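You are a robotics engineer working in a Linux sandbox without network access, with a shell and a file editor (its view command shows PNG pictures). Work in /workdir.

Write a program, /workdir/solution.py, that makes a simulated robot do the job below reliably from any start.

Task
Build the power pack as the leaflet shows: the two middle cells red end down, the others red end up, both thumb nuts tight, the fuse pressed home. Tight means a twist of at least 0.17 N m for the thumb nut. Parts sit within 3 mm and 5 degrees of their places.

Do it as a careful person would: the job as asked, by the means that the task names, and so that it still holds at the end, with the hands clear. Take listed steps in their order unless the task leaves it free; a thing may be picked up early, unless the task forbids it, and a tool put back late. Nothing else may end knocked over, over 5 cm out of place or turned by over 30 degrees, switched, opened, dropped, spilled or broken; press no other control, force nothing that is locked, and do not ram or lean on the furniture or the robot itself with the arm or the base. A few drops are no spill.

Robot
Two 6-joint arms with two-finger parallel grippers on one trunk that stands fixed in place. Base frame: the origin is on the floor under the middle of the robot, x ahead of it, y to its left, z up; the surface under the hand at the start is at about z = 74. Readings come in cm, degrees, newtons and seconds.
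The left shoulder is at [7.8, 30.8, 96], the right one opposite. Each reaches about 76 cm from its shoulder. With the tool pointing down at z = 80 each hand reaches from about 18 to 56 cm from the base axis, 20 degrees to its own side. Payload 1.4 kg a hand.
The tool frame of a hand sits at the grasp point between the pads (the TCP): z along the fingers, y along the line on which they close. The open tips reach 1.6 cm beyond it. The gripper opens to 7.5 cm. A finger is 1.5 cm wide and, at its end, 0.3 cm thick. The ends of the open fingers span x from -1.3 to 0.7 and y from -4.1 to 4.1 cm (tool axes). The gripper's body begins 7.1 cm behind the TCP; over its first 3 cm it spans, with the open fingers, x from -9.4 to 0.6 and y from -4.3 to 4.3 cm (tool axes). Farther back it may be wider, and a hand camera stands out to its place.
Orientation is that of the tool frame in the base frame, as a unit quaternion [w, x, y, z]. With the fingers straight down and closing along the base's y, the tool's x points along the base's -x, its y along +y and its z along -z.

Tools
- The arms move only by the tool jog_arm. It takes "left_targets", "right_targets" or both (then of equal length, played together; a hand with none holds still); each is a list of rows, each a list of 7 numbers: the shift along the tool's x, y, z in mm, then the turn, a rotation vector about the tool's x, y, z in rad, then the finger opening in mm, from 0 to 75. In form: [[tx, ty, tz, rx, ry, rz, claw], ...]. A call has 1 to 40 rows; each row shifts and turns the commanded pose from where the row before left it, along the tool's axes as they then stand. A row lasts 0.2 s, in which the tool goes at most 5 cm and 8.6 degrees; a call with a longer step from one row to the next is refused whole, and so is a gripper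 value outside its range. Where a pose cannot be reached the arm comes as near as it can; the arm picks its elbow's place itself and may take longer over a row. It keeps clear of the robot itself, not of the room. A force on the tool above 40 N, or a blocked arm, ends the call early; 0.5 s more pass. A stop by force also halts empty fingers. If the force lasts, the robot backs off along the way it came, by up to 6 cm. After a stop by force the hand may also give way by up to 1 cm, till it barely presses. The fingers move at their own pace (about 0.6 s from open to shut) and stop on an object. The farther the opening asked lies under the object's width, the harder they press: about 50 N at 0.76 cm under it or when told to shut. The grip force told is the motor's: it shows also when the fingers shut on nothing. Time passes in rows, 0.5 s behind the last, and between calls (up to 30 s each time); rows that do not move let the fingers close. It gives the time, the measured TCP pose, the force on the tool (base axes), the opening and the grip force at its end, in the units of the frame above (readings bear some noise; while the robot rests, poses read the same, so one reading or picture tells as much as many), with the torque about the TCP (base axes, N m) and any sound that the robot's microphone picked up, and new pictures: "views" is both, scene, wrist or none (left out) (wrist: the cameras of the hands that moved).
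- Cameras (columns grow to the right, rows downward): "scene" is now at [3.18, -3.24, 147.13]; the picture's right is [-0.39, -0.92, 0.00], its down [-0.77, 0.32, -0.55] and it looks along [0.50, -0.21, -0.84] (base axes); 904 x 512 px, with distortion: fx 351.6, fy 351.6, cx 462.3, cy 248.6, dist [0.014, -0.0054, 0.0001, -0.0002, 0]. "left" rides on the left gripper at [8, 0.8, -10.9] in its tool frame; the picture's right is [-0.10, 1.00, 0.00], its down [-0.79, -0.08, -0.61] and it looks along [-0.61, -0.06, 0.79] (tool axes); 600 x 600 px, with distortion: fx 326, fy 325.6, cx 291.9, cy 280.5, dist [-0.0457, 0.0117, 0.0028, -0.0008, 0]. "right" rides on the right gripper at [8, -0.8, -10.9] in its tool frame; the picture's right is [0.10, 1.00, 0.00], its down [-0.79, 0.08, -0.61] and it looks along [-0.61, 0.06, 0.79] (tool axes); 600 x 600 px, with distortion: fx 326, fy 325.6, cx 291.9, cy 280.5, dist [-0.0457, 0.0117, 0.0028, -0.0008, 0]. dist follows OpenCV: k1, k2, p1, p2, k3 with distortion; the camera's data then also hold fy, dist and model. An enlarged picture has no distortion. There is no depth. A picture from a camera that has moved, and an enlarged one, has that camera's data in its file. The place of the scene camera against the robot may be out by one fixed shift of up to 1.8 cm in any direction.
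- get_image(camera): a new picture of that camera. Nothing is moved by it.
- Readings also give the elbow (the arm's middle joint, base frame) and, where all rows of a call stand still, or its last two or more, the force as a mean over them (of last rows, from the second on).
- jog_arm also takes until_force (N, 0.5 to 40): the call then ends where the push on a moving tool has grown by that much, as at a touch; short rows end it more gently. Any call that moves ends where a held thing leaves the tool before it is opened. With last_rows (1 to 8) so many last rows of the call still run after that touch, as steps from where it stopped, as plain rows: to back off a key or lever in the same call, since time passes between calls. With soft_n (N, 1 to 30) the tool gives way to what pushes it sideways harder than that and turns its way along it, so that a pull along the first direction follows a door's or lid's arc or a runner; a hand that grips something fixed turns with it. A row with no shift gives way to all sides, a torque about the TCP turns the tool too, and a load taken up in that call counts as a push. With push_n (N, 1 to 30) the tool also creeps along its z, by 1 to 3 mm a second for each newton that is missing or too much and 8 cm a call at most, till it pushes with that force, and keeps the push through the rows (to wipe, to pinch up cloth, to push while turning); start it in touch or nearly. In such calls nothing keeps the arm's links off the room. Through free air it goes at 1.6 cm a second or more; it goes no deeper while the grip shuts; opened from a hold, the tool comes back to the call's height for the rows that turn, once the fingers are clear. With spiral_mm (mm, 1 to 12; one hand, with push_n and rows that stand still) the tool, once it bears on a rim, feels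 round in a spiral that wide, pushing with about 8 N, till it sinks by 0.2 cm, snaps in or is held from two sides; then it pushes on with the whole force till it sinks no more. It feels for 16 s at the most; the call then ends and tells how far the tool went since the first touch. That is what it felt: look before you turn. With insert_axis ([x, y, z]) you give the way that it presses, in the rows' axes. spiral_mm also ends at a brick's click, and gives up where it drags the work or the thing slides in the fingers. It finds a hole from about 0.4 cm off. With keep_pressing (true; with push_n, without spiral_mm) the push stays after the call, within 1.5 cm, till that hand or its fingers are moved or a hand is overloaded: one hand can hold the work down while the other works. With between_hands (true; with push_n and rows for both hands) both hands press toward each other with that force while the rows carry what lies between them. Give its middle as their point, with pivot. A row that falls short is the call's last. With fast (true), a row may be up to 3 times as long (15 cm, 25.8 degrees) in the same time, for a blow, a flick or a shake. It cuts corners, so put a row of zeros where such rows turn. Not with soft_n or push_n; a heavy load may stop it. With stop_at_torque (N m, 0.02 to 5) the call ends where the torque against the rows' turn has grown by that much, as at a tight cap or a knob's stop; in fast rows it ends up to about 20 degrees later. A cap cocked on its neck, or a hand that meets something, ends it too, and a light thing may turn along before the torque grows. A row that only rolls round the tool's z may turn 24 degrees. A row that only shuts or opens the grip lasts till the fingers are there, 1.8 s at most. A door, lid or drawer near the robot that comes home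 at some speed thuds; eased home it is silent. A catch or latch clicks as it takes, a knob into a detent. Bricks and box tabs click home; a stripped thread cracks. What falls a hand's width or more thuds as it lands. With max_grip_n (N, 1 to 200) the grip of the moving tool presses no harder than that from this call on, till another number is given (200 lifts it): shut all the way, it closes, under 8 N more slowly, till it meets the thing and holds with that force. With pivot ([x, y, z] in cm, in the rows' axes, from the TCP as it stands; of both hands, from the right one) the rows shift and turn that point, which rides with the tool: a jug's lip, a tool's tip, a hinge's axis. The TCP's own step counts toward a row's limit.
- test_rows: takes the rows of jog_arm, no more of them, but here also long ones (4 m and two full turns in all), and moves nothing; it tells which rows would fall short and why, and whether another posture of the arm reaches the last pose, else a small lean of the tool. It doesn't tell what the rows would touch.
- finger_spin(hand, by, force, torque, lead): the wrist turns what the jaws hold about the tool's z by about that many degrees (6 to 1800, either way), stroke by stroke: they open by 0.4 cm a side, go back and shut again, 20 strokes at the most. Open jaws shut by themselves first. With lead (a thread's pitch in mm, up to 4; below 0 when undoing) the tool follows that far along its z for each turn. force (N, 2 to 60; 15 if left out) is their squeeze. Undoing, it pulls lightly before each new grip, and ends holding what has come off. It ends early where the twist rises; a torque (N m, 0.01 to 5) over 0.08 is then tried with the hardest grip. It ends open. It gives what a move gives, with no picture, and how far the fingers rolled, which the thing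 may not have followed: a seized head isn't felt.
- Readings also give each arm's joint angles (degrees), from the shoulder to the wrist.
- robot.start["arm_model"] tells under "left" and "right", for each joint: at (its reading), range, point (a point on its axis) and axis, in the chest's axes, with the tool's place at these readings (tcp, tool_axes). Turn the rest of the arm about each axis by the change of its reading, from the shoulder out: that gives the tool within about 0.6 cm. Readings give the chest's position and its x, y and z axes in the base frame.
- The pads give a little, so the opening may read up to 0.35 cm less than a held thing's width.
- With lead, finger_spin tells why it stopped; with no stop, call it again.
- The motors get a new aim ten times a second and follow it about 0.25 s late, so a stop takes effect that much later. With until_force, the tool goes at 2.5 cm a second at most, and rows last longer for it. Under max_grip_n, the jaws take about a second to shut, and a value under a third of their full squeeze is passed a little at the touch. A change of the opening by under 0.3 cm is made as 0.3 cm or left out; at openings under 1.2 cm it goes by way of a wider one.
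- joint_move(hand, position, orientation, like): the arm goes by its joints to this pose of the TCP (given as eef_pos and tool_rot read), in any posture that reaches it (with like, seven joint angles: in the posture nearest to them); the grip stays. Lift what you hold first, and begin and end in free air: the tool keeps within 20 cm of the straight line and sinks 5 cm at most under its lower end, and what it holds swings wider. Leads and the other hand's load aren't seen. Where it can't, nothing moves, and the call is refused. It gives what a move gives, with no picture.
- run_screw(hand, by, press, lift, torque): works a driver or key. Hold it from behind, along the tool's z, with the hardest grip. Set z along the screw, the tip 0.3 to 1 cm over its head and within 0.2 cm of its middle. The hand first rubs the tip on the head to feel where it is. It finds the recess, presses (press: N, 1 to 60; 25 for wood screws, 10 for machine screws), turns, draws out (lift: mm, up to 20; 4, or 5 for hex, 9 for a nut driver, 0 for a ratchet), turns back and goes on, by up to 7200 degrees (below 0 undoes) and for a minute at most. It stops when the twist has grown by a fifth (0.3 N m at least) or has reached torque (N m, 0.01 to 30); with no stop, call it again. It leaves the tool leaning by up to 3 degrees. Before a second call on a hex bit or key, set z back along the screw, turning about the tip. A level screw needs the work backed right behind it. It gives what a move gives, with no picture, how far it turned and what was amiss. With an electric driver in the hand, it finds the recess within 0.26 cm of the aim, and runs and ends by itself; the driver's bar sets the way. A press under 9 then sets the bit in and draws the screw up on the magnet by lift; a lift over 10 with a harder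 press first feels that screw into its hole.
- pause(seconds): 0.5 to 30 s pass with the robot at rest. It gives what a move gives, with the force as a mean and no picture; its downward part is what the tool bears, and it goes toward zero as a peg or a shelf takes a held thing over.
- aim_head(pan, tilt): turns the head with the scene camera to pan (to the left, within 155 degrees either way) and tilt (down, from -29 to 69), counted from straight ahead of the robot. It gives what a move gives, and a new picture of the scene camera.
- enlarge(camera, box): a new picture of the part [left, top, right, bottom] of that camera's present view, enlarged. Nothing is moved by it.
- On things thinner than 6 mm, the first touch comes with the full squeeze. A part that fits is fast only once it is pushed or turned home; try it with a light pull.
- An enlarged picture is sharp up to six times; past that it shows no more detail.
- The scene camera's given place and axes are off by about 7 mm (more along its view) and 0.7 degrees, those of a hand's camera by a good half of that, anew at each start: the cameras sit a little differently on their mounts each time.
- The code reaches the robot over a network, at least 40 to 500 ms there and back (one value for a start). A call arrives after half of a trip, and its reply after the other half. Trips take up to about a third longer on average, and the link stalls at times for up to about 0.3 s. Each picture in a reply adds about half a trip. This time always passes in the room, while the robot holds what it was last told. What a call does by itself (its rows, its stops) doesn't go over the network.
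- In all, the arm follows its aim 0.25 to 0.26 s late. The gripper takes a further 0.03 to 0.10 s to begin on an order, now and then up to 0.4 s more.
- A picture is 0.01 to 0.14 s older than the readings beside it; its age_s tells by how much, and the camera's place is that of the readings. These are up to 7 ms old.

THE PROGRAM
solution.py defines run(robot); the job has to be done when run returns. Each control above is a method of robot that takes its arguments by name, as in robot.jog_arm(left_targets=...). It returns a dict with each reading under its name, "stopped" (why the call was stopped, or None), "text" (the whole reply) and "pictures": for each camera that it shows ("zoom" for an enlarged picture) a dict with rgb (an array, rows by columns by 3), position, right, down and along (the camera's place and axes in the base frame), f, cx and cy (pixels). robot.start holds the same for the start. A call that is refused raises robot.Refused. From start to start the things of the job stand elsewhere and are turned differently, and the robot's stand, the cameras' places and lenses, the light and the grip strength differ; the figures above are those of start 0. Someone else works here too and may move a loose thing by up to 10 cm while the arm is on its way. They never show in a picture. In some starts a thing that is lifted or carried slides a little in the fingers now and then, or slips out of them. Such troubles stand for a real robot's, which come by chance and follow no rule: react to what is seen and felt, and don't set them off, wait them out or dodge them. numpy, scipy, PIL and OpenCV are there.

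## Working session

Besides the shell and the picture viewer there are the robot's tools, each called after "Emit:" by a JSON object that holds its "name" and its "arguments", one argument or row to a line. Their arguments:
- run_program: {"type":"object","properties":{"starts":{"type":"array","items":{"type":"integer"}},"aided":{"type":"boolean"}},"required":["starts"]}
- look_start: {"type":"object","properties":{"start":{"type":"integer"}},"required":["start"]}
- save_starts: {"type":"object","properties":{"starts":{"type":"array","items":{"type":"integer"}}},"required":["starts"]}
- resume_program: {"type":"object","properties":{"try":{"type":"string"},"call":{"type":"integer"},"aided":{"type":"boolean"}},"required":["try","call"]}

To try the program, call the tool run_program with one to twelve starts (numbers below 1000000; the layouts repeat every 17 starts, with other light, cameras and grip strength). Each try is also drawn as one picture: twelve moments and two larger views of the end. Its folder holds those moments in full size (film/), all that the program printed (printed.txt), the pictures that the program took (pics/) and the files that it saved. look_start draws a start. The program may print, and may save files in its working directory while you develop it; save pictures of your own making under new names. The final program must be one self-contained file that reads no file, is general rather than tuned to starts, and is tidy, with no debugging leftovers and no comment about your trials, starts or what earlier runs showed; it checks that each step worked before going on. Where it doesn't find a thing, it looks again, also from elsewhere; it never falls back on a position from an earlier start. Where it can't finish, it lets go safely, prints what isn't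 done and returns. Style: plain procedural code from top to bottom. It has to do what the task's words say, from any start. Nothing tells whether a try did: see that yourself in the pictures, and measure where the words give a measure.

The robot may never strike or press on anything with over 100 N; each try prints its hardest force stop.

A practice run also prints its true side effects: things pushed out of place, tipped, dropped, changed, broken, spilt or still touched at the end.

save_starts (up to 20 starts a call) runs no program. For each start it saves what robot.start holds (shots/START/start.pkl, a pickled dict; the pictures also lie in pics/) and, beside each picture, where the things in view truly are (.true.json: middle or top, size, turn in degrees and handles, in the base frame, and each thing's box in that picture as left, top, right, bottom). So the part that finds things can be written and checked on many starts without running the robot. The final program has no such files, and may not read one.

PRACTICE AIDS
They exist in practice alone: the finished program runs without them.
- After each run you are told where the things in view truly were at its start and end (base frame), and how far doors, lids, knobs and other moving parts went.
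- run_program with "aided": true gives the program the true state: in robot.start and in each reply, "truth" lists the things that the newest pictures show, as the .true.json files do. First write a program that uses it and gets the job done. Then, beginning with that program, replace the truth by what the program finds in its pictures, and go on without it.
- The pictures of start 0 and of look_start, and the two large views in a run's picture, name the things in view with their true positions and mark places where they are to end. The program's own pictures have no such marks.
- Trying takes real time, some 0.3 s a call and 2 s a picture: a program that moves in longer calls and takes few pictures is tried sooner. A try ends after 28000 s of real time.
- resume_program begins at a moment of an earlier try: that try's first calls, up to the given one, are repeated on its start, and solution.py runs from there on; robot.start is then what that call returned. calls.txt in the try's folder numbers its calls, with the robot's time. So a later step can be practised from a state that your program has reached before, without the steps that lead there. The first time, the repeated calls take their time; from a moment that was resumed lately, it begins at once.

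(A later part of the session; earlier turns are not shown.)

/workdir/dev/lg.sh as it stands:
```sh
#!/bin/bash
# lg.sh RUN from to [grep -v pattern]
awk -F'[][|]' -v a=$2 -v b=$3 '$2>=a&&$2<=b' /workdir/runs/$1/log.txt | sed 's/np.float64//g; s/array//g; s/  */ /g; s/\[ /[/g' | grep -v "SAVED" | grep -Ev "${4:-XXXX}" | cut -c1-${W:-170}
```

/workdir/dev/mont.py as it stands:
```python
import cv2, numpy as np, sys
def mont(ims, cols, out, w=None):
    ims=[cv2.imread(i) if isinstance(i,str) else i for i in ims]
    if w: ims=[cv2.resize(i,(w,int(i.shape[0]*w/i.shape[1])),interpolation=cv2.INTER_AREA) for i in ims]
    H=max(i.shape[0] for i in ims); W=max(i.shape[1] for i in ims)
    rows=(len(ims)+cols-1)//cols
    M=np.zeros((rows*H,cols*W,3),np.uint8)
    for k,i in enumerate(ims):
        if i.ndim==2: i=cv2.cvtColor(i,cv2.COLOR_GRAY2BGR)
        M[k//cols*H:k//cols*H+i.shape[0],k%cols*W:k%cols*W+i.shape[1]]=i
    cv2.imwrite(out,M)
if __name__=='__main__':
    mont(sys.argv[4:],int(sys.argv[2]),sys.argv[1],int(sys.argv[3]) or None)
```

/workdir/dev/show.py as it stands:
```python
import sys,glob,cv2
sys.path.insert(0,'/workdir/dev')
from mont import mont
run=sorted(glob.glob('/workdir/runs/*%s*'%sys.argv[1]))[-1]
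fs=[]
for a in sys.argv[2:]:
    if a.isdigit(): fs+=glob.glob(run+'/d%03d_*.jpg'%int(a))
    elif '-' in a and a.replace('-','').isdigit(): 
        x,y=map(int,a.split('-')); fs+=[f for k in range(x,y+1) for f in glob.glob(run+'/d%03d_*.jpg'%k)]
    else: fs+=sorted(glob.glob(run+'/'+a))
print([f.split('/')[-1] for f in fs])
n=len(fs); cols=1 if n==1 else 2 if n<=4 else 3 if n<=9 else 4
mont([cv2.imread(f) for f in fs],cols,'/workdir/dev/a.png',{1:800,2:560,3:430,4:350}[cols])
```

```bash
cd /workdir/dev; W=200 ./lg.sh 037_start6 368 420; cat exp/common.py
```

```text
[368|0] == g thumb nut 1
[368|0] > tighten thumb nut 1
[371|858] pack score [0.7] change [-0.17 -0.16 -0.17 -0.09 0.09 0.87]
[374|866] steady right q [10. 35. 134. -3. -37. 54.] tip [6.83 -3.72 1.17] aimed [6.74 -3.58 1.58] [-1.3, -1.6, 13.8]
[375|866] pack score [0.78] change [0.22 0.24 0.11 -0.09 0.04 -0.65]
[375|866] nut left 0.624 [37.4 -4.59] -90.3
[376|869] swing [156. 156.] 15 at 156.1 w 3.96 off [0.03 0.16 0.19] [-0.8, 0.8, -0.4] T -0.01
[378|872] STOP jog_arm stopped in row 5 (left hand): the torque grew by the amount asked; the commanded pose is now the measured one
[379|874] swing [156. 384.] 12 at 168.4 w 2.3 off [0.06 0.08 0.17] [4.5, -2.9, 2.6] T -0.09
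[380|876] swing [168. 172.] 7 at 170.4 w 2.3 off [0.04 0.13 0.18] [1.4, -0.9, -0.4] T 0.04
[381|878] swing [172. 181.] 7 at 180.0 w 2.3 off [0.07 0.15 0.17] [-1.1, 0.4, 1.0] T 0.01
[382|880] STOP jog_arm stopped in row 4 (left hand): the torque grew by the amount asked; the commanded pose is now the measured one
[383|881] swing [180. 384.] 12 at 193.6 w 2.3 off [0.18 0.1 0.18] [5.7, -2.4, 2.3] T -0.11
[384|883] swing [194. 198.] 7 at 196.1 w 2.3 off [0.17 0.14 0.19] [-0.9, -0.5, 0.7] T 0.03
[385|885] swing [198. 207.] 7 at 204.9 w 2.3 off [0.19 0.12 0.19] [-3.2, 1.2, -0.1] T 0.09
[386|887] STOP jog_arm stopped in row 4 (left hand): the torque grew by the amount asked; the commanded pose is now the measured one
[387|888] swing [205. 384.] 12 at 211.1 w 2.3 off [0.05 0.03 0.16] [5.9, -3.0, 2.9] T -0.06
[388|890] swing [211. 215.] 7 at 213.3 w 2.3 off [0.08 0.08 0.17] [-0.9, 1.3, 0.7] T 0.06
[389|893] swing [215. 224.] 7 at 222.8 w 2.3 off [0.11 0.08 0.16] [-1.6, 1.4, 0.5] T 0.04
[390|894] STOP jog_arm stopped in row 4 (left hand): the torque grew by the amount asked; the commanded pose is now the measured one
[391|896] swing [223. 384.] 12 at 230.7 w 2.3 off [0.01 0.12 0.15] [6.1, -3.9, 2.2] T -0.1
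[392|898] swing [231. 235.] 7 at 232.6 w 2.3 off [0.06 0.08 0.17] [1.9, -2.3, -0.1] T 0.03
[393|900] swing [235. 244.] 7 at 241.9 w 2.3 off [0.12 0.11 0.17] [-1.8, 1.2, 0.6] T 0.06
[395|905] swing [241. 156.] 15 at 154.5 w 3.89 off [0.04 0.24 0.35] [1.0, -0.5, -0.7] T -0.01
[396|905] pack score [0.77] change [0.01 -0.04 -0.06 -0.03 0.13 -1.2 ]
[396|905] nut left 0.605 [37.35 -4.59] -91.5
[397|907] swing [153. 156.] 15 at 154.8 w 3.89 off [-0.01 0.32 0.1 ] [-2.5, 2.0, -0.1] T 0.07
[398|909] swing [155. 156.] 15 at 155.4 w 3.89 off [0.02 0.22 0.16] [-2.7, 1.9, 0.0] T 0.05
[400|912] STOP jog_arm stopped in row 5 (left hand): the torque grew by the amount asked; the commanded pose is now the measured one
[401|914] swing [155. 384.] 12 at 171.3 w 2.3 off [-0.03 0.05 0.12] [5.0, -2.8, 1.1] T -0.11
[402|916] swing [171. 175.] 7 at 173.8 w 2.3 off [-0.04 0.15 0.14] [-3.0, 1.2, 0.1] T 0.04
[403|918] swing [175. 184.] 7 at 183.1 w 2.3 off [0.03 0.14 0.14] [1.2, -1.1, -0.1] T -0.01
[404|920] STOP jog_arm stopped in row 6 (left hand): the torque grew by the amount asked; the commanded pose is now the measured one
[405|922] swing [183. 384.] 12 at 213.3 w 2.3 off [-0.12 0.17 0.1 ] [5.6, -2.9, 2.8] T -0.08
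[406|924] swing [213. 217.] 7 at 215.5 w 2.3 off [-0.04 0.17 0.14] [1.2, -0.9, 0.2] T 0.02
[407|926] swing [217. 226.] 7 at 224.8 w 2.3 off [0.01 0.2 0.1 ] [-1.8, 1.7, 0.1] T 0.03
[408|928] STOP jog_arm stopped in row 4 (left hand): the torque grew by the amount asked; the commanded pose is now the measured one
[409|929] swing [225. 384.] 12 at 232.6 w 2.3 off [-0.05 0.27 0.12] [7.0, -3.8, 2.8] T -0.08
[410|932] swing [233. 237.] 7 at 235.0 w 2.3 off [0.04 0.22 0.1 ] [0.6, 1.0, -0.1] T 0.01
[411|934] swing [237. 246.] 7 at 244.0 w 2.3 off [0.09 0.25 0.1 ] [1.0, 0.1, 0.6] T 0.01
[412|936] STOP jog_arm stopped in row 7 (left hand): the torque grew by the amount asked; the commanded pose is now the measured one
[413|937] swing [244. 384.] 12 at 284.0 w 2.3 off [0.61 0.23 0.12] [-7.4, 8.4, -0.5] T -0.06
[414|939] swing [284. 288.] 7 at 286.4 w 2.3 off [0.37 0.15 0.11] [-0.5, 2.1, 0.2] T 0.07
[415|942] swing [288. 297.] 7 at 295.1 w 2.3 off [0.38 0.15 0.09] [0.2, 0.8, 0.2] T -0.01
[417|947] swing [295. 156.] 15 at 154.5 w 3.89 off [0.23 -0.12 0.12] [3.0, -2.4, 1.0] T 0.01
[418|947] pack score [0.75] change [-0.28 0.1 0.01 0.1 -0.17 -0.24]
[418|947] nut left 0.606 [37.47 -4.32] -91.7
[419|950] swing [154. 156.] 15 at 155.2 w 3.89 off [0.23 0.03 -0.02] [0.8, -1.2, 0.2] T 0.03

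import pickle,time,os,sys,base64,zlib
np.set_printoptions(precision=2,suppress=True,linewidth=200)
NAME={'base':'pack base','cell':'cell','frame':'spacer frame','wide cap':'wide contact cap','narrow cap':'narrow contact cap','board':'protection board','nut':'thumb nut','fuse':'fuse'}
DBG=dict(t=0,n=0,calls=0,truth=None,pics=[],shots=True,keep=False)
LOG=open('log.txt','w')
def log(*a): print('[%d|%.0f]'%(DBG['calls'],DBG['t']),*a,file=LOG,flush=True)
def say(*a): log(*a); print('[%.0f]'%DBG['t'],*a)
class Spy:
    def __init__(s,r): s.r=r; s.start=r.start; s.Refused=r.Refused
    def __getattr__(s,k):
        f=getattr(s.r,k)
        def g(**kw):
            out=f(**kw); DBG['calls']+=1; DBG['t']=out.get('time_s',DBG['t']); DBG['last']=out
            if out.get('truth'): DBG['truth']=out['truth']
            if out.get('stopped'): log('STOP',k,out['stopped'])
            extra=[l for l in out.get('text','').split('\n') if not l.startswith(('time_s','left_','right_','chest','head','right joints','left joints','stopped','picture','zoom')) and l.strip()]
            if k=='jog_arm' and extra: log('TEXT',' | '.join(extra)[:300])
            for key in out:
                if 'sound' in key or 'heard' in key: log('SOUND',out[key])
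            return out
        return g
def truth(name,t=None,all=False):
    t=t or DBG['truth'] or []; t=t['things'] if isinstance(t,dict) else t
    return [x for x in t if all or x['name']==name]
def tpose(t): return pose(rz(t['yaw']),(*t['centre'][:2],t['foot_top_z'][0]))
def dd(A,B):
    d=difference(A,B); return np.r_[d[:3],np.degrees(d[3:])].round(2)
def shot(pic,items,label):
    if not DBG['shots']: return
    im=(255*(np.clip(pic['image'],0,255)/255)**.8).astype(np.uint8)[...,::-1].copy(); view=inv(pic['frame'])
    for k,(shape,T,others) in enumerate(items):
        p,o,c,b=contour(shape,view@T,others)
        for u in project(pic,move_points(view@T,p)):
            if abs(u).max()<5000: cv2.circle(im,(int(u[0]*16),int(u[1]*16)),14,[(255,0,255),(0,255,255),(255,255,0)][k%3],-1,cv2.LINE_AA,4)
    cv2.putText(im,'%d %s'%(DBG['calls'],label),(5,22),0,.7,(0,255,255),2)
    DBG['n']+=1
    if DBG.get('keep'): pickle.dump((dict(pic,image=pic['image'].round().clip(0,255).astype(np.uint8),items=None),items,label,DBG.get('seats')),open('p%03d.pkl'%DBG['n'],'wb'))
    cv2.imwrite('d%03d_%d.jpg'%(DBG['n'],DBG['calls']),im,[1,85])
_fit=fit; _track=track
def fit(picture,shape,T,about,spread,others,reaches=(.6,.25)):
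    out=_fit(picture,shape,T,about,spread,others,reaches); DBG['fits']=DBG.get('fits',[])[-20:]+[(out[1],out[0],shape,others)]; return out
def track(picture,shape,T,turns,reach,things,spread,axes=np.eye(3),slack=0.25):
    out=_track(picture,shape,T,turns,reach,things,spread,axes,slack)
    if 'own' in picture: DBG['tracks']=DBG.get('tracks',[])[-1:]+[(picture,shape,T,turns,reach,[dict(t) for t in things],spread,axes,slack)]
    return out
def dump(bench):
    save(bench,'end%d'%DBG['calls']); pickle.dump(DBG.get('tracks'),open('tracks%d.pkl'%DBG['calls'],'wb'))
def traced(name):
    f=globals()[name]
    def g(*a,**k):
        log('>',name,*[x.get('hand') or x.get('name') or x.get('kind') for x in a if isinstance(x,dict) and 'things' not in x and 'image' not in x])
        return f(*a,**k)
    globals()[name]=g
for _n in ('pick_up','put_down','hand_over','slide_base','hunt','survey','clear_hands','tighten','tamp'): traced(_n)
def best_fit(T):
    c=[f for f in DBG['fits'] if np.allclose(f[1],T,atol=2e-3)]
    return c[-1] if c else max(DBG['fits'],key=lambda f:f[0])
_see_hold=see_hold
def see_hold(bench,arm,picture,margin=.05):
    DBG['fits']=[]; h=arm['hold']
    try: return _see_hold(bench,arm,picture,margin)
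    finally:
        s,T,shape,others=best_fit(tool(arm)@arm['hold'])
        log('  hold',arm['held']['kind'],'score',[round(f[0],2) for f in DBG['fits']],'change',dd(np.eye(4),arm['hold']@inv(h)),'vs grip',dd(np.eye(4),arm['hold']@arm['grip']['tool']),'w',arm['width'])
        picture['items']=[(shape,T,others)]
        if picture['f']>650 or s<.6: shot(picture,picture['items'],'hold %.2f'%s)
_see_pack=see_pack
def see_pack(bench,picture,reach=0.0):
    DBG['fits']=[]; B=bench['base']['pose']; DBG['seats']=[(t['kind'],t['seat']) for t in mounted(bench)]
    try: _see_pack(bench,picture,reach)
    finally:
        s,T,shape,others=best_fit(bench['base']['pose'])
        log('  pack score',[round(f[0],2) for f in DBG['fits']],'change',dd(B@pose(p=5*UP),bench['base']['pose']@pose(p=5*UP)))
        shot(picture,picture.get('items',[])+[(shape,T,others)],'pack %.2f'%s)
_locate=locate
def locate(bench,picture,thing,reach):
    DBG['fits']=[]; A=thing['pose']; ok=_locate(bench,picture,thing,reach)
    if DBG['fits']:
        s,T,shape,others=best_fit(thing['pose'])
        log('  locate',thing['kind'],ok,[round(f[0],2) for f in DBG['fits']],'moved',thing['pose'][:3,3]-A[:3,3],'turn',dd(A,thing['pose'])[3:],'at',thing['pose'][:3,3])
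        if reach>1.5: shot(picture,[(shape,T,others)],'locate %.2f'%s)
    return ok
_grasp=grasp
def grasp(arm,part,grip,T,up,rise):
    try: _grasp(arm,part,grip,T,up,rise)
    finally: log('  grasp',arm['hand'],part['kind'],'lean',grip['lean'],'miss',dd(tool(arm),T),'w',arm['width'],'q',arm['q'].round())
def save(bench,name):
    b=dict(bench,robot=None,arms=[dict(a,robot=None,reply=None,lens=dict(a['lens'],rgb=np.zeros(a['lens']['rgb'].shape[:2]+(0,)))) for a in bench['arms']])
    pickle.dump((b,DBG['calls']),open('%s.pkl'%name,'wb')); log('SAVED',name,'call',DBG['calls'])
def load(robot,path):
    b,DBG['calls']=pickle.loads(zlib.decompress(base64.b64decode(STATE))) if path is None else pickle.load(open(path,'rb'))
    b['robot']=robot
    for t in b['things']:
        t['pose']=rigid(t['pose'])
        if 'seat' in t: t['seat']=rigid(t['seat'])
    for a in b['arms']:
        a.setdefault('sag',np.zeros(6)); a.setdefault('claw_told',a['claw']); a['robot']=robot; OFFSET[a['hand']]=a['offset']
        if a['held']: a['grip']=GRIPS[a['held']['kind']][a['grip']['name']]
    return b
_overview=overview
def overview(robot):
    p=_overview(robot); pickle.dump(dict(pic=dict(p,rgb=p['rgb'].round().astype(np.uint8)),truth=truth(None,all=True)),open('ov%d.pkl'%DBG['calls'],'wb')); return p
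def seat_miss(bench,arm,seat):
    P=inv(bench['base']['pose'])@tool(arm)@arm['hold']
    return np.r_[P[:3,3]-seat[:3,3],np.degrees(rotvec(P[:3,:3]@seat[:3,:3].T))].round(2)
_enter=enter
def enter(bench,arm,step,seat,shift):
    ok=_enter(bench,arm,step,seat,shift); log(' ENTER',step['name'],np.round(shift,2),ok,seat_miss(bench,arm,seat),arm['reply'][arm['hand']+'_force']); return ok
_sink=sink
def sink(bench,arm,seat):
    ok=_sink(bench,arm,seat); log(' SINK',ok,seat_miss(bench,arm,seat),arm['reply'][arm['hand']+'_force']); return ok
_print=print
def print(*a,**k):
    if 'file' not in k and a and a[0]=='Trouble:':
        log('TROUBLE',*a[1:]); import traceback; log('   at',' < '.join('%s'%f.name for f in traceback.extract_tb(sys.exc_info()[2])[::-1] if f.name not in('g','need')))
        if DBG.get('bench'): dump(DBG['bench'])
        return _print('[%.0f] T:'%DBG['t'],str(a[1])[:70])
    _print(*a,**k)
_trim=trim
def trim(arm,goal,span,within):
    c,s=steering(arm,goal); log('   trim',(c*np.linalg.norm(s-np.outer(s[:,1],s[2]/s[2,1]),axis=0))[[0,3]],c[5].round(2)); return _trim(arm,goal,span,within)
_seat_error=seat_error
def seat_error(bench,arm,part):
    DBG['fits']=[]; r=_seat_error(bench,arm,part); log(' SEAT',part['kind'],r[0],'tilt %.1f'%r[1],[round(f[0],2) for f in DBG['fits']]); return r
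_swing=swing
def swing(arm,nut,turns,heights,stride=15,**o):
    ok=_swing(arm,nut,turns,heights,stride,**o); r=arm['reply']; h=arm['hand']
    at=turn_of(arm,nut,np.array(turns,float))
    log('   swing',np.round(turns),stride,'at %.1f'%at,'w',arm['width'],'off',dd(on_nut(nut,at),tool(arm))[:3],r[h+'_force'],'T',r[h+'_ft_torque'][2]); return ok
_steady=steady
def steady(bench,arm,T):
    try: _steady(bench,arm,T)
    finally: log('  steady',arm['hand'],'q',arm['q'].round(),'tip',move_points(inv(bench['base']['pose'])@tool(arm),(0,0,TIP)),'aimed',move_points(inv(bench['base']['pose'])@T,(0,0,TIP)),arm['reply'][arm['hand']+'_force'])
_see_nut=see_nut
def see_nut(bench,arm,nut):
    l=_see_nut(bench,arm,nut); B=bench['base']['pose']; log('  nut left %.3f'%l,B[:2,3],np.degrees(np.arctan2(B[1,0],B[0,0])).round(1)); return l
_plan_slide=plan_slide
def plan_slide(bench):
    t=time.time(); path,parts=_plan_slide(bench); f=lambda B:(B[:2,3].round(1),np.degrees(np.arctan2(B[1,0],B[0,0])).round(),round(awkwardness(B),1))
    log('PLAN',f(bench['base']['pose']),path and f(path[-1]),[(p['kind'],p['pose'][:2,3].round()) for p in parts],'%.1fs'%(time.time()-t)); return path,parts
```

```bash
cd /workdir/dev; W=200 ./lg.sh 037_start6 505 600 | head -90; ls /workdir/runs/037_start6 | head -50
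```

```text
[505|1167] swing [156. 156.] 15 at 155.8 w 3.96 off [-0.17 0.82 0.62] [-1.7, 0.4, -1.1] T 0.02
[507|1170] STOP jog_arm stopped in row 6 (left hand): the torque grew by the amount asked; the commanded pose is now the measured one
[508|1172] swing [156. 384.] 5 at 165.2 w 2.16 off [-0.05 0.52 0.61] [4.8, -3.2, 2.6] T -0.11
[509|1174] swing [165. 169.] 7 at 168.1 w 2.16 off [0.01 0.58 0.62] [-3.6, 2.2, -1.7] T 0.03
[510|1176] swing [169. 178.] 7 at 177.5 w 2.16 off [0.09 0.54 0.6 ] [0.8, -0.4, -1.2] T 0.02
[512|1189] swing [178. 384.] 5 at 382.4 w 2.16 off [0.26 -0.03 0.44] [1.8, -0.8, 0.2] T 0.03
[514|1196] swing [382. 156.] 15 at 154.7 w 3.96 off [-0.01 0.04 0.08] [3.9, -2.9, 1.2] T 0.03
[515|1196] pack score [0.7] change [-0.2 0.15 0.03 -0.36 -0.04 -1.15]
[515|1196] nut left 0.005 [38.74 -3.63] -94.7
[516|1199] swing [154. 156.] 15 at 154.7 w 3.96 off [-0.14 0.5 0.58] [-0.7, -0.3, -0.5] T 0.02
[517|1201] swing [155. 156.] 15 at 155.0 w 3.96 off [-0.12 0.62 0.59] [-2.2, 1.7, -1.3] T 0.0
[520|1218] swing [155. 384.] 5 at 382.0 w 2.16 off [0.16 -0.13 0.54] [2.6, -2.3, -0.5] T 0.07
[522|1225] swing [382. 156.] 15 at 154.7 w 3.85 off [0.11 0.18 0.17] [3.3, -1.9, -0.2] T 0.04
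[523|1225] pack score [0.16, 0.18, 0.14, 0.07, 0.03] change [0. 0. 0. 0. 0. 0.]
[527|1235] TROUBLE the base is not where it was
[527|1235] at see_pack < see_pack < see_nut < see_nut < screw_down < tighten < persist
[527|1235] > clear_hands
[534|1252] > survey
[539|1254] locate rest True [0.94] moved [0. 0.01 0. ] turn [0.04 -0.04 0.01] at [51.1 -21.78 73.93]
[539|1254] locate holder True [1.0] moved [-0. -0. 0.] turn [-0.01 0.01 -0.01] at [51.72 16.75 74.2 ]
[539|1254] locate fuse True [0.8, 0.44] moved [0.42 -0.31 -0.09] turn [-0.19 -0.45 0.12] at [43.24 -23.47 74.36]
[539|1254] locate nut True [1.0] moved [0.04 -0.03 -0.08] turn [-0.08 0.16 -0.7 ] at [34.75 -33.02 74.12]
[539|1254] found [] missing []
[539|1254] > tighten thumb nut 1
[542|1270] pack score [0.47] change [0. 0. 0. 0. 0. 0.]
[545|1278] steady right q [23. 60. 77. 33. -35. 46.] tip [7.75 4.59 0.96] aimed [6.69 3.14 1.4 ] [0.9, 0.7, 11.5]
[549|1285] TROUBLE the fingertips have missed the plate
[549|1285] at steady < steady < tighten < persist
[549|1285] > clear_hands
[556|1303] > survey
[561|1304] locate rest True [0.94] moved [0. 0.01 -0. ] turn [0.02 -0.04 0.01] at [51.1 -21.79 73.93]
[561|1304] locate holder True [1.0] moved [0. -0. -0.] turn [-0.01 0.01 -0.01] at [51.72 16.75 74.2 ]
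[561|1304] locate fuse True [0.8, 0.3] moved [0.42 -0.31 -0.08] turn [-0.11 -0.5 0.14] at [43.24 -23.47 74.37]
[561|1304] locate nut True [0.99] moved [0.03 -0.02 -0.06] turn [-0.05 0.19 -0.9 ] at [34.74 -33.01 74.14]
[561|1304] found [] missing []
[561|1304] > tighten thumb nut 1
[564|1321] pack score [0.44] change [0. 0. 0. 0. 0. 0.]
[567|1329] steady right q [23. 60. 78. 31. -37. 47.] tip [6.98 4.01 1.08] aimed [6.69 3.14 1.4 ] [-4.0, -0.6, 12.0]
[568|1329] pack score [0.39, 0.39, 0.33] change [0. 0. 0. 0. 0. 0.]
[572|1338] TROUBLE the base is not where it was
[572|1338] at see_pack < see_pack < see_nut < see_nut < screw_down < tighten < persist
[572|1338] > clear_hands
[579|1356] > survey
[584|1357] locate rest True [0.94] moved [0. 0.01 -0. ] turn [0.03 -0.03 0.01] at [51.1 -21.79 73.93]
[584|1357] locate holder True [1.0] moved [0. 0. -0.] turn [-0.01 0.01 -0.01] at [51.73 16.75 74.19]
[584|1357] locate fuse True [0.79, 0.44] moved [0.42 -0.31 -0.09] turn [-0.13 -0.48 0.1 ] at [43.24 -23.47 74.36]
[584|1357] locate nut True [1.0] moved [0.03 -0.02 -0.06] turn [-0.05 0.15 0.37] at [34.73 -33.01 74.14]
[584|1357] found [] missing []
[584|1357] > tighten thumb nut 1
[587|1374] pack score [0.42] change [0. 0. 0. 0. 0. 0.]
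[590|1382] steady right q [23. 59. 79. 30. -37. 47.] tip [7.02 4.18 1.03] aimed [6.69 3.14 1.4 ] [-1.0, 1.1, 11.4]
[594|1389] TROUBLE the fingertips have missed the plate
[594|1389] at steady < steady < tighten < persist
[594|1389] > clear_hands
calls.txt
d001_371.jpg
d002_375.jpg
d003_396.jpg
d004_418.jpg
d005_428.jpg
d006_442.jpg
d007_448.jpg
d008_454.jpg
d009_461.jpg
d010_468.jpg
d011_489.jpg
d012_503.jpg
d013_515.jpg
d014_523.jpg
d015_539.jpg
d016_542.jpg
d017_561.jpg
d018_564.jpg
d019_568.jpg
d020_584.jpg
d021_587.jpg
d022_606.jpg
d023_609.jpg
d024_613.jpg
d025_629.jpg
d026_632.jpg
d027_636.jpg
d028_652.jpg
d029_655.jpg
d030_659.jpg
film
film.png
log.txt
ov539.pkl
ov561.pkl
ov584.pkl
ov606.pkl
ov629.pkl
ov652.pkl
pics
printed.txt
solution.py
t527.pkl
t549.pkl
t572.pkl
t594.pkl
t617.pkl
t640.pkl
t663.pkl
```

```bash
cd /workdir/dev; awk '/screwing a nut down/,/drawing the base near/' ../runs/034_start6/solution.py; ls ../runs | tail -12
```

```text
# ----------------------------------------------------------------------------- screwing a nut down

PITCH, NUT_HOME, TIGHT = 0.1, 8.65, 0.26


def on_nut(nut, turn, height=0.0):
    """The tool's pose on a nut that sits on its rod, turned clockwise by turn."""
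    return nut["pose"] @ pose(pointing(-turn), (0, 0, 0.55 + TIP + height))


def stroke_ends(bench, hand, nut):
    """The first and the last turn of the longest stroke that a hand can make round a nut."""
    around, poses = obstacles(bench, pack(bench)), {turn: on_nut(nut, turn) for turn in range(0, 360, 4)}
    rolls = sorted((inverse(hand, T)[5], turn) for turn, T in poses.items()
                   if min(room(hand, lifted(T, z)) for z in (0, 2.5)) > 5 and gap(hand_at(T, 4), around) > 1)
    rolls = np.reshape(rolls, (-1, 2))
    turns = max(np.split(rolls[:, 1], np.flatnonzero(np.diff(rolls[:, 0]) > 9) + 1), key=len)
    return turns[:1].sum() + np.array([0, 4 * max(len(turns) - 1, 0)])


def swing(arm, nut, turns, heights, **options):
    """Rolls the hand round a nut from one turn to another, through a series of heights.

    With the nut in its grip it goes slowly, so as not to drag the pack about."""
    gripping = arm["claw"] == 0
    n = int(abs(turns[1] - turns[0]) / (7.2 if gripping else 15)) + 3
    pace = np.minimum(1, np.minimum(np.arange(n) + 1, np.arange(n)[::-1] + 0.7) / 2.5)
    path = [inverse(arm["hand"], on_nut(nut, np.interp(s, (0, 1), turns), np.interp(s, np.linspace(0, 1, len(heights)), heights)))
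            for s in np.cumsum(pace) / pace.sum()]
    need(all(q is not None for q in path), "the nut is out of the %s arm's reach" % arm["hand"])
    stopped = drive(arm, path, fast=not gripping, free=not gripping, **options)
    need(not stopped, "the hand on the nut was stopped: %s" % stopped)


def turn_of(arm, nut, ends):
    """How far round a nut the hand stands, counted like the ends of its stroke."""
    R = (inv(on_nut(nut, ends.mean())) @ tool(arm))[:3, :3]
    return ends.mean() + np.degrees(np.arctan2(R[1, 0], R[0, 0]))


def see_nut(bench, arm, nut):
    """Measures the pack's pose and a nut's height on its rod. Gives how far it still has to go down."""
    picture = close_look(bench, arm, [bench["base"], nut], 0.7)
    see_pack(bench, picture, 1.5)
    T, score = fit(picture, NUT, nut["pose"], nut["pose"], (0.02, 0.02, 0.5, 0.5, 0.5, 0.5),
                   in_sight(picture, nut["pose"], 2, company(bench, [nut])))
    need(score > 0.4, "the nut is not seen on its rod")
    nut.update(seat=lifted(nut["seat"], T[2, 3] - nut["pose"][2, 3]), pose=lifted(nut["pose"], T[2, 3] - nut["pose"][2, 3]))
    return nut["seat"][2, 3] - NUT_HOME


def wring(arm, nut, ends):
    """Turns a nut step by step to the end of the stroke, or till it is tight. Gives the twist that it has come to.

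    The hand bears down all the while, or the whole pack would turn along."""
    turn, twists = ends[0], [0.0]
    while turn < ends[1] and np.mean(twists[-2:]) < TIGHT and sum(twist > 0.14 for twist in twists) < 9 and arm["width"] > 1.9:
        last, turn = turn, min(turn + (20 if twists[-1] < 0.06 else 9 if twists[-1] < 0.14 else 4), ends[1])
        swing(arm, nut, (last, turn), (0,), press=min(6 + 40 * max(twists), 14))
        twists.append(arm["reply"][arm["hand"] + "_ft_torque"][2])
    drive(arm, [arm["q"]], free=False)
    return float(np.mean(twists[-2:]))


def tighten(bench, step):
    """Runs the last nut down its rod in long strokes, and tightens it in short steps."""
    nut = max((thing for thing in mounted(bench) if thing["kind"] == "nut"), key=lambda t: t["seat"][0, 3] * step["seat"][0, 3])
    arm = max(bench["arms"], key=lambda a: np.ptp(stroke_ends(bench, a["hand"], nut)) - np.linalg.norm(tool(a) - nut["pose"]))
    ends, snug = stroke_ends(bench, arm["hand"], nut), False
    need(np.ptp(ends) > 50, "no hand has room to turn the nut")
    arm["claw"] = 3.9
    travel(bench, arm, on_nut(nut, ends[0], 2.5))
    for _ in range(int(3600 / np.ptp(ends)) + 4):
        left = see_nut(bench, arm, nut)
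        ends = stroke_ends(bench, arm["hand"], nut)
        for _ in range(2):
            if np.linalg.norm(difference(tool(arm), on_nut(nut, ends[0]))[:3]) > 0.27:
                swing(arm, nut, (turn_of(arm, nut, ends), ends[0]), (max(tool(arm)[2, 3] - on_nut(nut, 0)[2, 3], 0.6), 0.5, 0))
        set_fingers(arm, 0)
        need(arm["width"] > 1.9, "the fingers did not shut on the nut")
        if snug or left < 0.11:
            if wring(arm, nut, ends) > TIGHT - 0.04:
                break
        else:
            swing(arm, nut, (ends[0], min(ends[1], ends[0] + 360 * (left - 0.07) / PITCH)), (0,), press=6)
            snug = arm["reply"][arm["hand"] + "_ft_torque"][2] > 0.13
            drive(arm, [arm["q"]], 0, free=False)
        arm["claw"] = 3.9
        swing(arm, nut, (turn_of(arm, nut, ends), ends[0]), (0.2, 0.5, 0.5, 0.5, 0.5, 0))
    else:
        raise Trouble("the nut does not get tight")
    set_fingers(arm, 3.9)
    glide(arm, lifted(tool(arm), 2.5), 7)
    need(see_nut(bench, arm, nut) < 0.25, "the nut has jammed before it is down")


# ----------------------------------------------------------------------------- drawing the base near
029_start9
030_start9
031_start9
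032_start9
033_start9
034_start1
034_start14
034_start2
034_start6
035_start0
036_start6
037_start6
```

```bash
cd /workdir/dev; grep -n -E "^ *(505|516|517|520)\b" ../runs/037_start6/calls.txt | cut -c1-400; python3 show.py 037_start6 12-15
```

```text
505:505 1167.4 s jog_arm
516:516 1198.6 s jog_arm
517:517 1200.7 s jog_arm
520:520 1218.5 s jog_arm
['d012_503.jpg', 'd013_515.jpg', 'd014_523.jpg', 'd015_539.jpg']
```

View /workdir/dev/a.png

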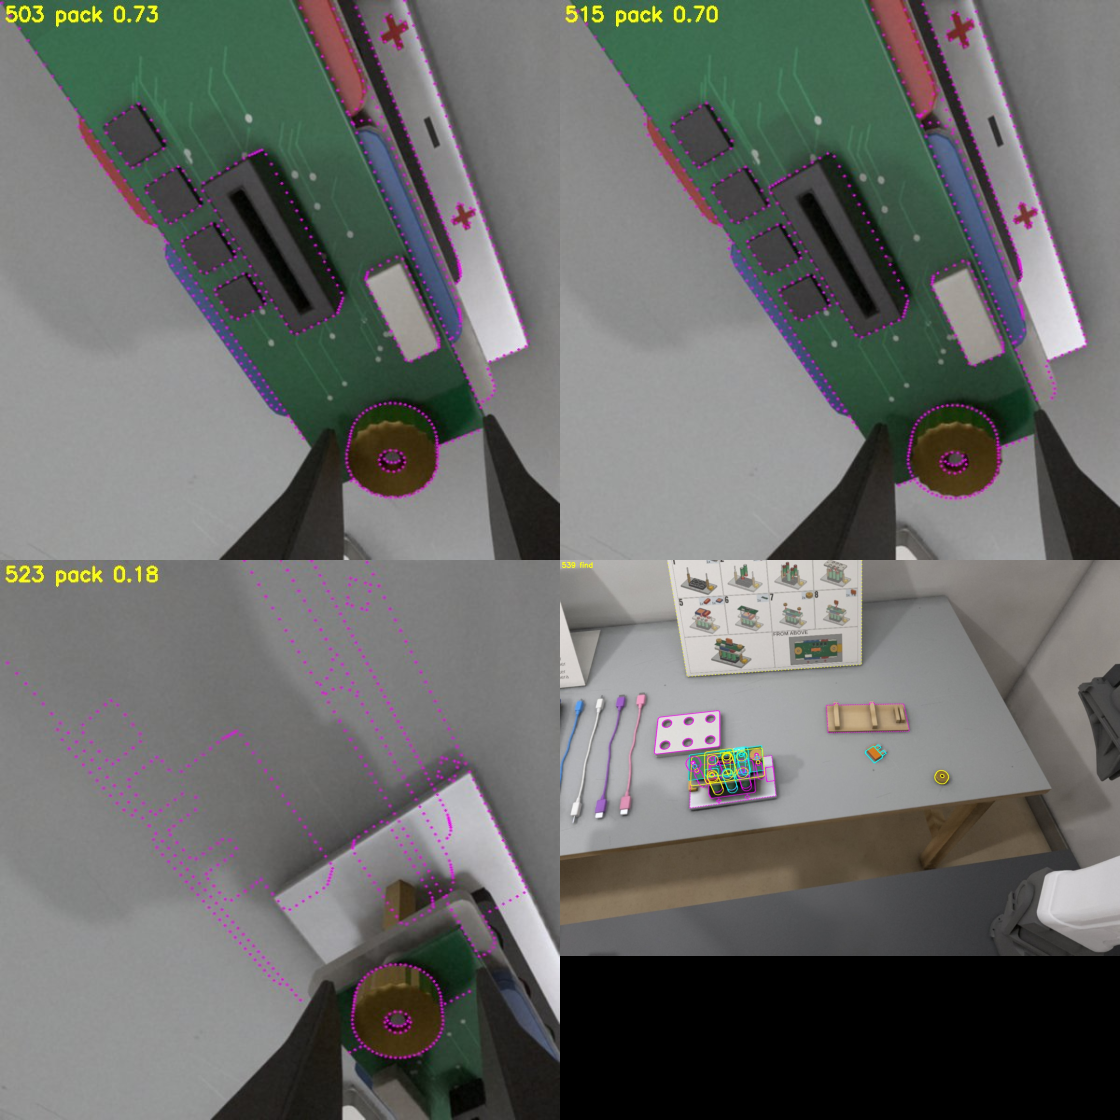

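```bash
cd /workdir/dev; W=150 ./lg.sh 037_start6 419 504 "STOP" | head -90
```

```text
[419|950] swing [154. 156.] 15 at 155.2 w 3.89 off [0.23 0.03 -0.02] [0.8, -1.2, 0.2] T 0.03
[422|954] swing [155. 384.] 12 at 167.1 w 2.3 off [0.2 -0.03 -0.01] [3.8, -2.6, 1.5] T -0.1
[423|956] swing [167. 171.] 7 at 169.2 w 2.3 off [0.12 0.01 -0. ] [1.3, -1.8, 0.4] T 0.03
[424|958] swing [171. 180.] 7 at 178.7 w 2.3 off [0.1 0.08 0.01] [0.5, -1.5, 0.5] T 0.02
[425|964] swing [179. 384.] 12 at 382.1 w 2.3 off [0.57 -0.07 0.01] [0.0, 3.4, 0.8] T -0.02
[427|971] swing [382. 156.] 15 at 154.6 w 3.89 off [-0.02 0.09 0.27] [1.5, -1.7, 0.7] T -0.03
[428|971] pack score [0.73] change [-0.12 0.23 -0.04 0.09 0.04 -0.29]
[428|971] nut left 0.549 [37.72 -4.2 ] -92.0
[429|974] swing [154. 156.] 15 at 155.0 w 3.89 off [-0.09 0.13 0.16] [-2.7, 2.9, -1.3] T 0.02
[432|980] swing [155. 384.] 12 at 238.0 w 2.3 off [0.08 0.24 0.14] [7.1, -3.9, 3.2] T -0.08
[433|982] swing [238. 242.] 7 at 240.6 w 2.3 off [0.18 0.14 0.15] [-2.9, 3.1, -1.0] T -0.04
[434|984] swing [242. 251.] 7 at 249.6 w 2.3 off [0.16 0.12 0.14] [4.4, -3.5, 1.5] T -0.04
[436|988] swing [250. 384.] 12 at 284.5 w 2.3 off [0.22 0.19 0.14] [-2.3, 3.6, 0.3] T -0.13
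[437|990] swing [284. 288.] 7 at 287.1 w 2.3 off [0.11 0.1 0.13] [0.5, -0.4, 0.0] T 0.01
[438|992] swing [288. 297.] 7 at 295.8 w 2.3 off [0.1 0.14 0.12] [-0.2, -0.2, 0.0] T 0.02
[439|995] swing [296. 384.] 12 at 381.8 w 2.3 off [0.1 0.05 0.07] [-1.3, 3.9, 0.2] T 0.06
[441|1002] swing [381. 156.] 15 at 154.9 w 3.89 off [0.26 0.27 0.11] [0.8, -0.4, -0.9] T 0.02
[442|1002] pack score [0.69, 0.7, 0.45] change [-0.12 0.2 -0. -0.19 -0.29 1.12]
[442|1002] nut left 0.467 [37.91 -4.11] -90.9
[443|1006] swing [156. 156.] 15 at 155.5 w 3.89 off [0.17 0.2 0.07] [3.7, -1.4, 0.3] T -0.07
[445|1014] swing [156. 384.] 12 at 381.9 w 2.3 off [0.28 0.06 0.06] [-0.8, 0.9, 0.4] T 0.06
[447|1020] swing [381. 156.] 15 at 154.7 w 3.89 off [0.24 0.09 0.18] [3.4, -3.0, -0.3] T 0.03
[448|1020] pack score [0.69, 0.69, 0.47, 0.4] change [-0. 0. 0.02 -0.07 -0.09 -0.61]
[448|1020] nut left 0.373 [37.91 -4.12] -91.5
[449|1024] swing [154. 156.] 15 at 154.5 w 3.89 off [0.15 0.03 0.05] [0.9, 0.5, -0.2] T 0.01
[451|1032] swing [154. 384.] 12 at 381.6 w 2.3 off [0.33 0.07 0.04] [1.8, 1.1, 0.2] T 0.01
[453|1039] swing [381. 156.] 15 at 154.8 w 3.89 off [0.14 0.18 -0.1 ] [2.7, -1.7, 0.2] T 0.0
[454|1039] pack score [0.69, 0.69, 0.46, 0.41] change [0.04 0.04 0. 0.05 -0.13 -0.42]
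[454|1039] nut left 0.284 [37.95 -4.17] -91.9
[455|1043] swing [154. 156.] 15 at 154.5 w 3.89 off [0.01 0.23 0.18] [1.6, -1.0, -0.3] T 0.03
[456|1045] swing [154. 156.] 15 at 154.6 w 3.89 off [0.03 0.21 0.17] [-0.9, 1.0, -0.7] T 0.0
[458|1055] swing [155. 384.] 12 at 382.6 w 2.3 off [0.43 0.16 0.16] [1.7, -0.5, -0.4] T -0.02
[460|1062] swing [382. 156.] 15 at 154.6 w 3.89 off [0.12 -0.04 0.13] [0.6, -1.0, -0.6] T 0.02
[461|1062] pack score [0.67, 0.67, 0.47, 0.4] change [-0.13 0.31 -0.03 0.16 0.01 -1.38]
[461|1062] nut left 0.291 [38.28 -4.05] -93.3
[462|1066] swing [153. 156.] 15 at 155.0 w 3.89 off [0.07 0.47 0.33] [-2.8, 2.2, -1.6] T -0.02
[463|1068] swing [155. 156.] 15 at 155.0 w 3.89 off [0.09 0.42 0.27] [-3.9, 2.2, -1.4] T 0.01
[465|1079] swing [155. 384.] 12 at 382.7 w 2.3 off [0.4 0.1 0.18] [3.4, -1.7, -0.6] T 0.0
[467|1086] swing [382. 156.] 15 at 154.6 w 3.89 off [0.13 0.09 0.1 ] [2.3, -1.9, -0.2] T 0.01
[468|1086] pack score [0.69, 0.69, 0.47] change [-0.12 0.21 0.01 -0.15 -0.06 -0.68]
[468|1086] nut left 0.172 [38.49 -3.94] -94.0
[469|1089] swing [154. 156.] 15 at 155.0 w 3.89 off [0.12 0.12 0.05] [0.8, -0.3, 0.1] T -0.01
[472|1094] swing [155. 384.] 7 at 165.3 w 2.3 off [0.09 0.02 0.02] [4.5, -3.1, 1.5] T -0.11
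[473|1096] swing [165. 169.] 7 at 167.6 w 2.3 off [0.06 0.1 0.04] [-2.4, 1.5, -0.1] T 0.04
[474|1098] swing [169. 178.] 7 at 177.1 w 2.3 off [0.06 0.11 0.04] [-1.9, 1.5, -0.1] T 0.0
[476|1101] swing [177. 384.] 7 at 185.8 w 2.3 off [0.19 0.03 0.04] [6.4, -2.2, 3.2] T -0.1
[477|1103] swing [186. 190.] 7 at 188.2 w 2.3 off [0.15 0.1 0.04] [2.2, -2.1, 0.1] T 0.04
[478|1105] swing [190. 199.] 7 at 197.7 w 2.3 off [0.12 0.1 0.05] [2.7, -2.9, 1.6] T 0.01
[480|1110] swing [198. 384.] 7 at 239.4 w 2.3 off [0.2 0.04 -0. ] [5.1, -3.7, 2.5] T -0.11
[481|1112] swing [239. 243.] 7 at 241.9 w 2.3 off [0.26 -0.05 0.05] [-1.3, 1.3, 0.0] T 0.01
[482|1114] swing [243. 252.] 7 at 251.2 w 2.3 off [0.26 -0.06 0.04] [-1.7, 1.2, 0.1] T -0.02
[484|1117] swing [251. 384.] 7 at 258.3 w 2.3 off [0.24 -0. 0.01] [1.7, -0.6, 1.4] T -0.06
[485|1119] swing [258. 262.] 7 at 261.1 w 2.3 off [0.21 -0.08 0.02] [1.0, -1.8, 1.1] T 0.0
[486|1122] swing [262. 271.] 7 at 270.0 w 2.3 off [0.19 -0.06 0.01] [1.1, -0.9, 0.2] T 0.03
[488|1127] swing [270. 156.] 15 at 154.9 w 3.89 off [0.34 0.13 0.16] [1.5, -0.8, -0.4] T -0.02
[489|1127] pack score [0.73] change [-0.01 0.05 0.06 -0.32 0.77 1.27]
[489|1127] nut left 0.144 [38.52 -3.86] -92.7
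[490|1129] swing [156. 156.] 15 at 154.8 w 3.89 off [0.2 0.44 0.37] [-3.7, 3.0, -1.6] T 0.03
[491|1131] swing [155. 156.] 15 at 154.8 w 3.89 off [0.23 0.33 0.13] [-3.1, 2.5, -1.9] T -0.02
[494|1136] swing [155. 384.] 7 at 171.2 w 2.16 off [0.28 0.12 0.12] [5.2, -3.5, 2.5] T -0.12
[495|1138] swing [171. 175.] 7 at 173.4 w 2.16 off [0.1 0.18 0.12] [-1.2, -0.6, 1.1] T 0.07
[496|1141] swing [175. 184.] 7 at 182.8 w 2.16 off [0.2 0.23 0.11] [-3.0, 1.6, -0.1] T 0.02
[498|1152] swing [183. 384.] 7 at 378.3 w 2.16 off [0.71 0.01 0.12] [-1.7, 1.1, 0.4] T -0.1
[499|1154] swing [378. 382.] 7 at 381.5 w 2.16 off [0.46 -0.01 0.11] [2.0, -0.2, 0.2] T 0.0
[500|1156] swing [381. 384.] 7 at 383.2 w 2.16 off [0.42 -0.02 0.11] [3.3, -2.5, -0.7] T 0.02
[502|1163] swing [383. 156.] 15 at 155.4 w 3.96 off [0.05 0.37 -0.08] [2.4, -1.9, 0.9] T 0.02
[503|1163] pack score [0.73] change [-0.05 0.08 -0.03 0.06 0.02 -0.88]
[503|1163] nut left 0.093 [38.61 -3.82] -93.6
[504|1165] swing [155. 156.] 15 at 155.7 w 3.96 off [-0.18 0.76 0.61] [-2.8, 1.4, -1.2] T -0.01
```

```bash
cd /workdir/dev; for r in 034_start1 034_start2 034_start6; do echo == $r; grep -n -E "nut left|TROUBLE|> tighten" ../runs/$r/log.txt | sed 's/^[0-9]*://; s/  */ /g' | cut -c1-70 | head -42 | paste - - | column -t -s $'\t' | cut -c1-150; done
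```

```text
== 034_start1
== 034_start2
== 034_start6bash: column: command not found
bash: column: command not found
bash: column: command not found
```

```bash
cd /workdir/dev; for r in 034_start1 034_start2 034_start6; do echo == $r; grep -E "nut left|TROUBLE|> tighten" ../runs/$r/log.txt | sed 's/  */ /g; s/nut left//' | cut -c1-60 | awk '/tighten/{p=1} p' | head -36 | paste - - - ; done
```

```text
== 034_start1
[306|689] > tighten thumb nut 1	[308|697]  0.696 [ 41.24 -16.12] -12.2	[314|717]  0.653 [ 41.33 -16.21] -12.3
[319|734]  0.589 [ 41.32 -16.25] -12.6	[324|752]  0.543 [ 41.33 -16.24] -12.3	[329|770]  0.453 [ 41.3 -16.23] -12.3
[334|789]  0.397 [ 41.27 -16.15] -12.0	[339|806]  0.326 [ 41.31 -16.25] -12.2	[345|825]  0.255 [ 41.28 -16.23] -11.6
[351|844]  0.184 [ 41.22 -16.19] -11.6	[356|861]  0.123 [ 41.29 -16.23] -11.8	[361|877] TROUBLE the base is not where it was
[370|890] > tighten thumb nut 1	[372|903]  -0.001 [ 37.71 -21.48] -75.3	[382|921]  0.008 [ 35.99 -21.92] -95.9
[399|958] > tighten thumb nut 2	[401|962]  0.607 [ 35.88 -21.97] -95.8	[407|982]  0.548 [ 35.92 -22.06] -96.5
[412|1001]  0.476 [ 36.13 -22.28] -98.8	[417|1020]  0.398 [ 36.29 -22.45] -100.6	[422|1039]  0.335 [ 36.28 -22.5 ] -100.7
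[427|1057]  0.269 [ 36.26 -22.55] -101.0	[432|1075]  0.195 [ 36.32 -22.6 ] -101.9	[437|1094]  0.150 [ 36.56 -22.9 ] -105.1
[442|1112]  0.087 [ 36.71 -23.11] -107.1	[460|1157]  0.025 [ 36.72 -23.13] -107.2	[473|1185]  0.158 [ 36.87 -23.37] -109.5
== 034_start2
[278|703] > tighten thumb nut 1	[280|707]  0.696 [34.02 -0. ] 162.5	[286|728]  0.683 [33.98 0.01] 162.3
[291|746]  0.638 [34.02 -0.04] 162.2	[296|764]  0.602 [34.02 0. ] 162.5	[301|783]  0.570 [34.01 -0.07] 162.1
[306|801]  0.525 [34.02 -0.06] 162.2	[311|819]  0.483 [34.03 -0.11] 161.7	[316|838]  0.443 [33.98 -0.15] 162.2
[321|856]  0.397 [33.98 -0.18] 162.0	[326|874]  0.353 [34.01 -0.15] 162.0	[331|892] TROUBLE the base is not where it was
[340|908] > tighten thumb nut 1	[342|924]  0.063 [38.69 4.56] 93.8	[352|944] TROUBLE the base is not where it was
[361|959] > tighten thumb nut 1	[363|975]  0.042 [40.46 4.27] 73.5	[371|991]  0.036 [42.14 3.73] 55.1
[371|991] > pick_up 	[409|1080] > tighten thumb nut 2	[411|1087]  0.621 [42.17 3.55] 55.0
[417|1104]  0.567 [42.08 3.49] 55.1	[423|1122]  0.634 [42.45 4.87] 53.4	[430|1147]  0.593 [42.78 4.72] 55.6
[435|1165]  0.535 [42.81 4.85] 55.8	[440|1184]  0.474 [42.87 4.78] 55.6	[445|1202]  0.420 [42.78 4.81] 55.6
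[450|1221]  0.360 [42.8 4.79] 55.5	[455|1239]  0.287 [42.77 4.8 ] 55.5	[462|1262]  0.217 [42.87 4.8 ] 55.1
[467|1281]  0.149 [42.94 4.79] 54.8	[472|1299]  0.095 [42.92 4.78] 54.8	[488|1336]  0.005 [43.01 4.93] 54.9
[488|1336] TROUBLE no fuse can be picked up	[497|1348] TROUBLE no fuse can be picked up	[504|1355] TROUBLE no fuse can be picked up
== 034_start6
[368|841] > tighten thumb nut 1	[370|849]  0.680 [37.33 -4.53] -90.2	[376|869]  0.635 [37.3 -4.62] -90.2
[381|886]  0.573 [37.35 -4.61] -90.6	[386|902]  0.504 [37.4 -4.56] -90.6	[391|920]  0.446 [37.36 -4.57] -90.5
[396|936]  0.371 [37.35 -4.61] -90.7	[401|954]  0.298 [37.41 -4.62] -90.7	[406|970]  0.240 [37.4 -4.57] -90.7
[411|987]  0.184 [37.42 -4.57] -90.8	[416|1004]  0.123 [37.41 -4.61] -90.9	[421|1020] TROUBLE the base is not where it was
[430|1032] > tighten thumb nut 1	[432|1044]  0.098 [32.52 -3.2 ] -140.7	[447|1074] TROUBLE the base is not where it was
[456|1087] > tighten thumb nut 1	[458|1101]  -0.046 [31.34 0.29] -177.7	[467|1117]  -0.049 [31.3 1.48] 167.8
[486|1159] > tighten thumb nut 2	[488|1169]  0.587 [31.1 1.68] 167.2	[494|1188]  0.545 [30.82 1.55] 162.1
[500|1207]  0.494 [30.44 1.49] 158.7	[506|1225] TROUBLE the base is not where it was	[515|1239] > tighten thumb nut 2
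[517|1252] TROUBLE the base is not where it was	[526|1266] > tighten thumb nut 2	[528|1278] TROUBLE the base is not where it was
[537|1292] > tighten thumb nut 2	[539|1305] TROUBLE the base is not where it was	[548|1319] > tighten thumb nut 2
[550|1332] TROUBLE the base is not where it was	[559|1346] > tighten thumb nut 2	[561|1359] TROUBLE the base is not where it was
[570|1373] > tighten thumb nut 2	[572|1385] TROUBLE the base is not where it was	
```

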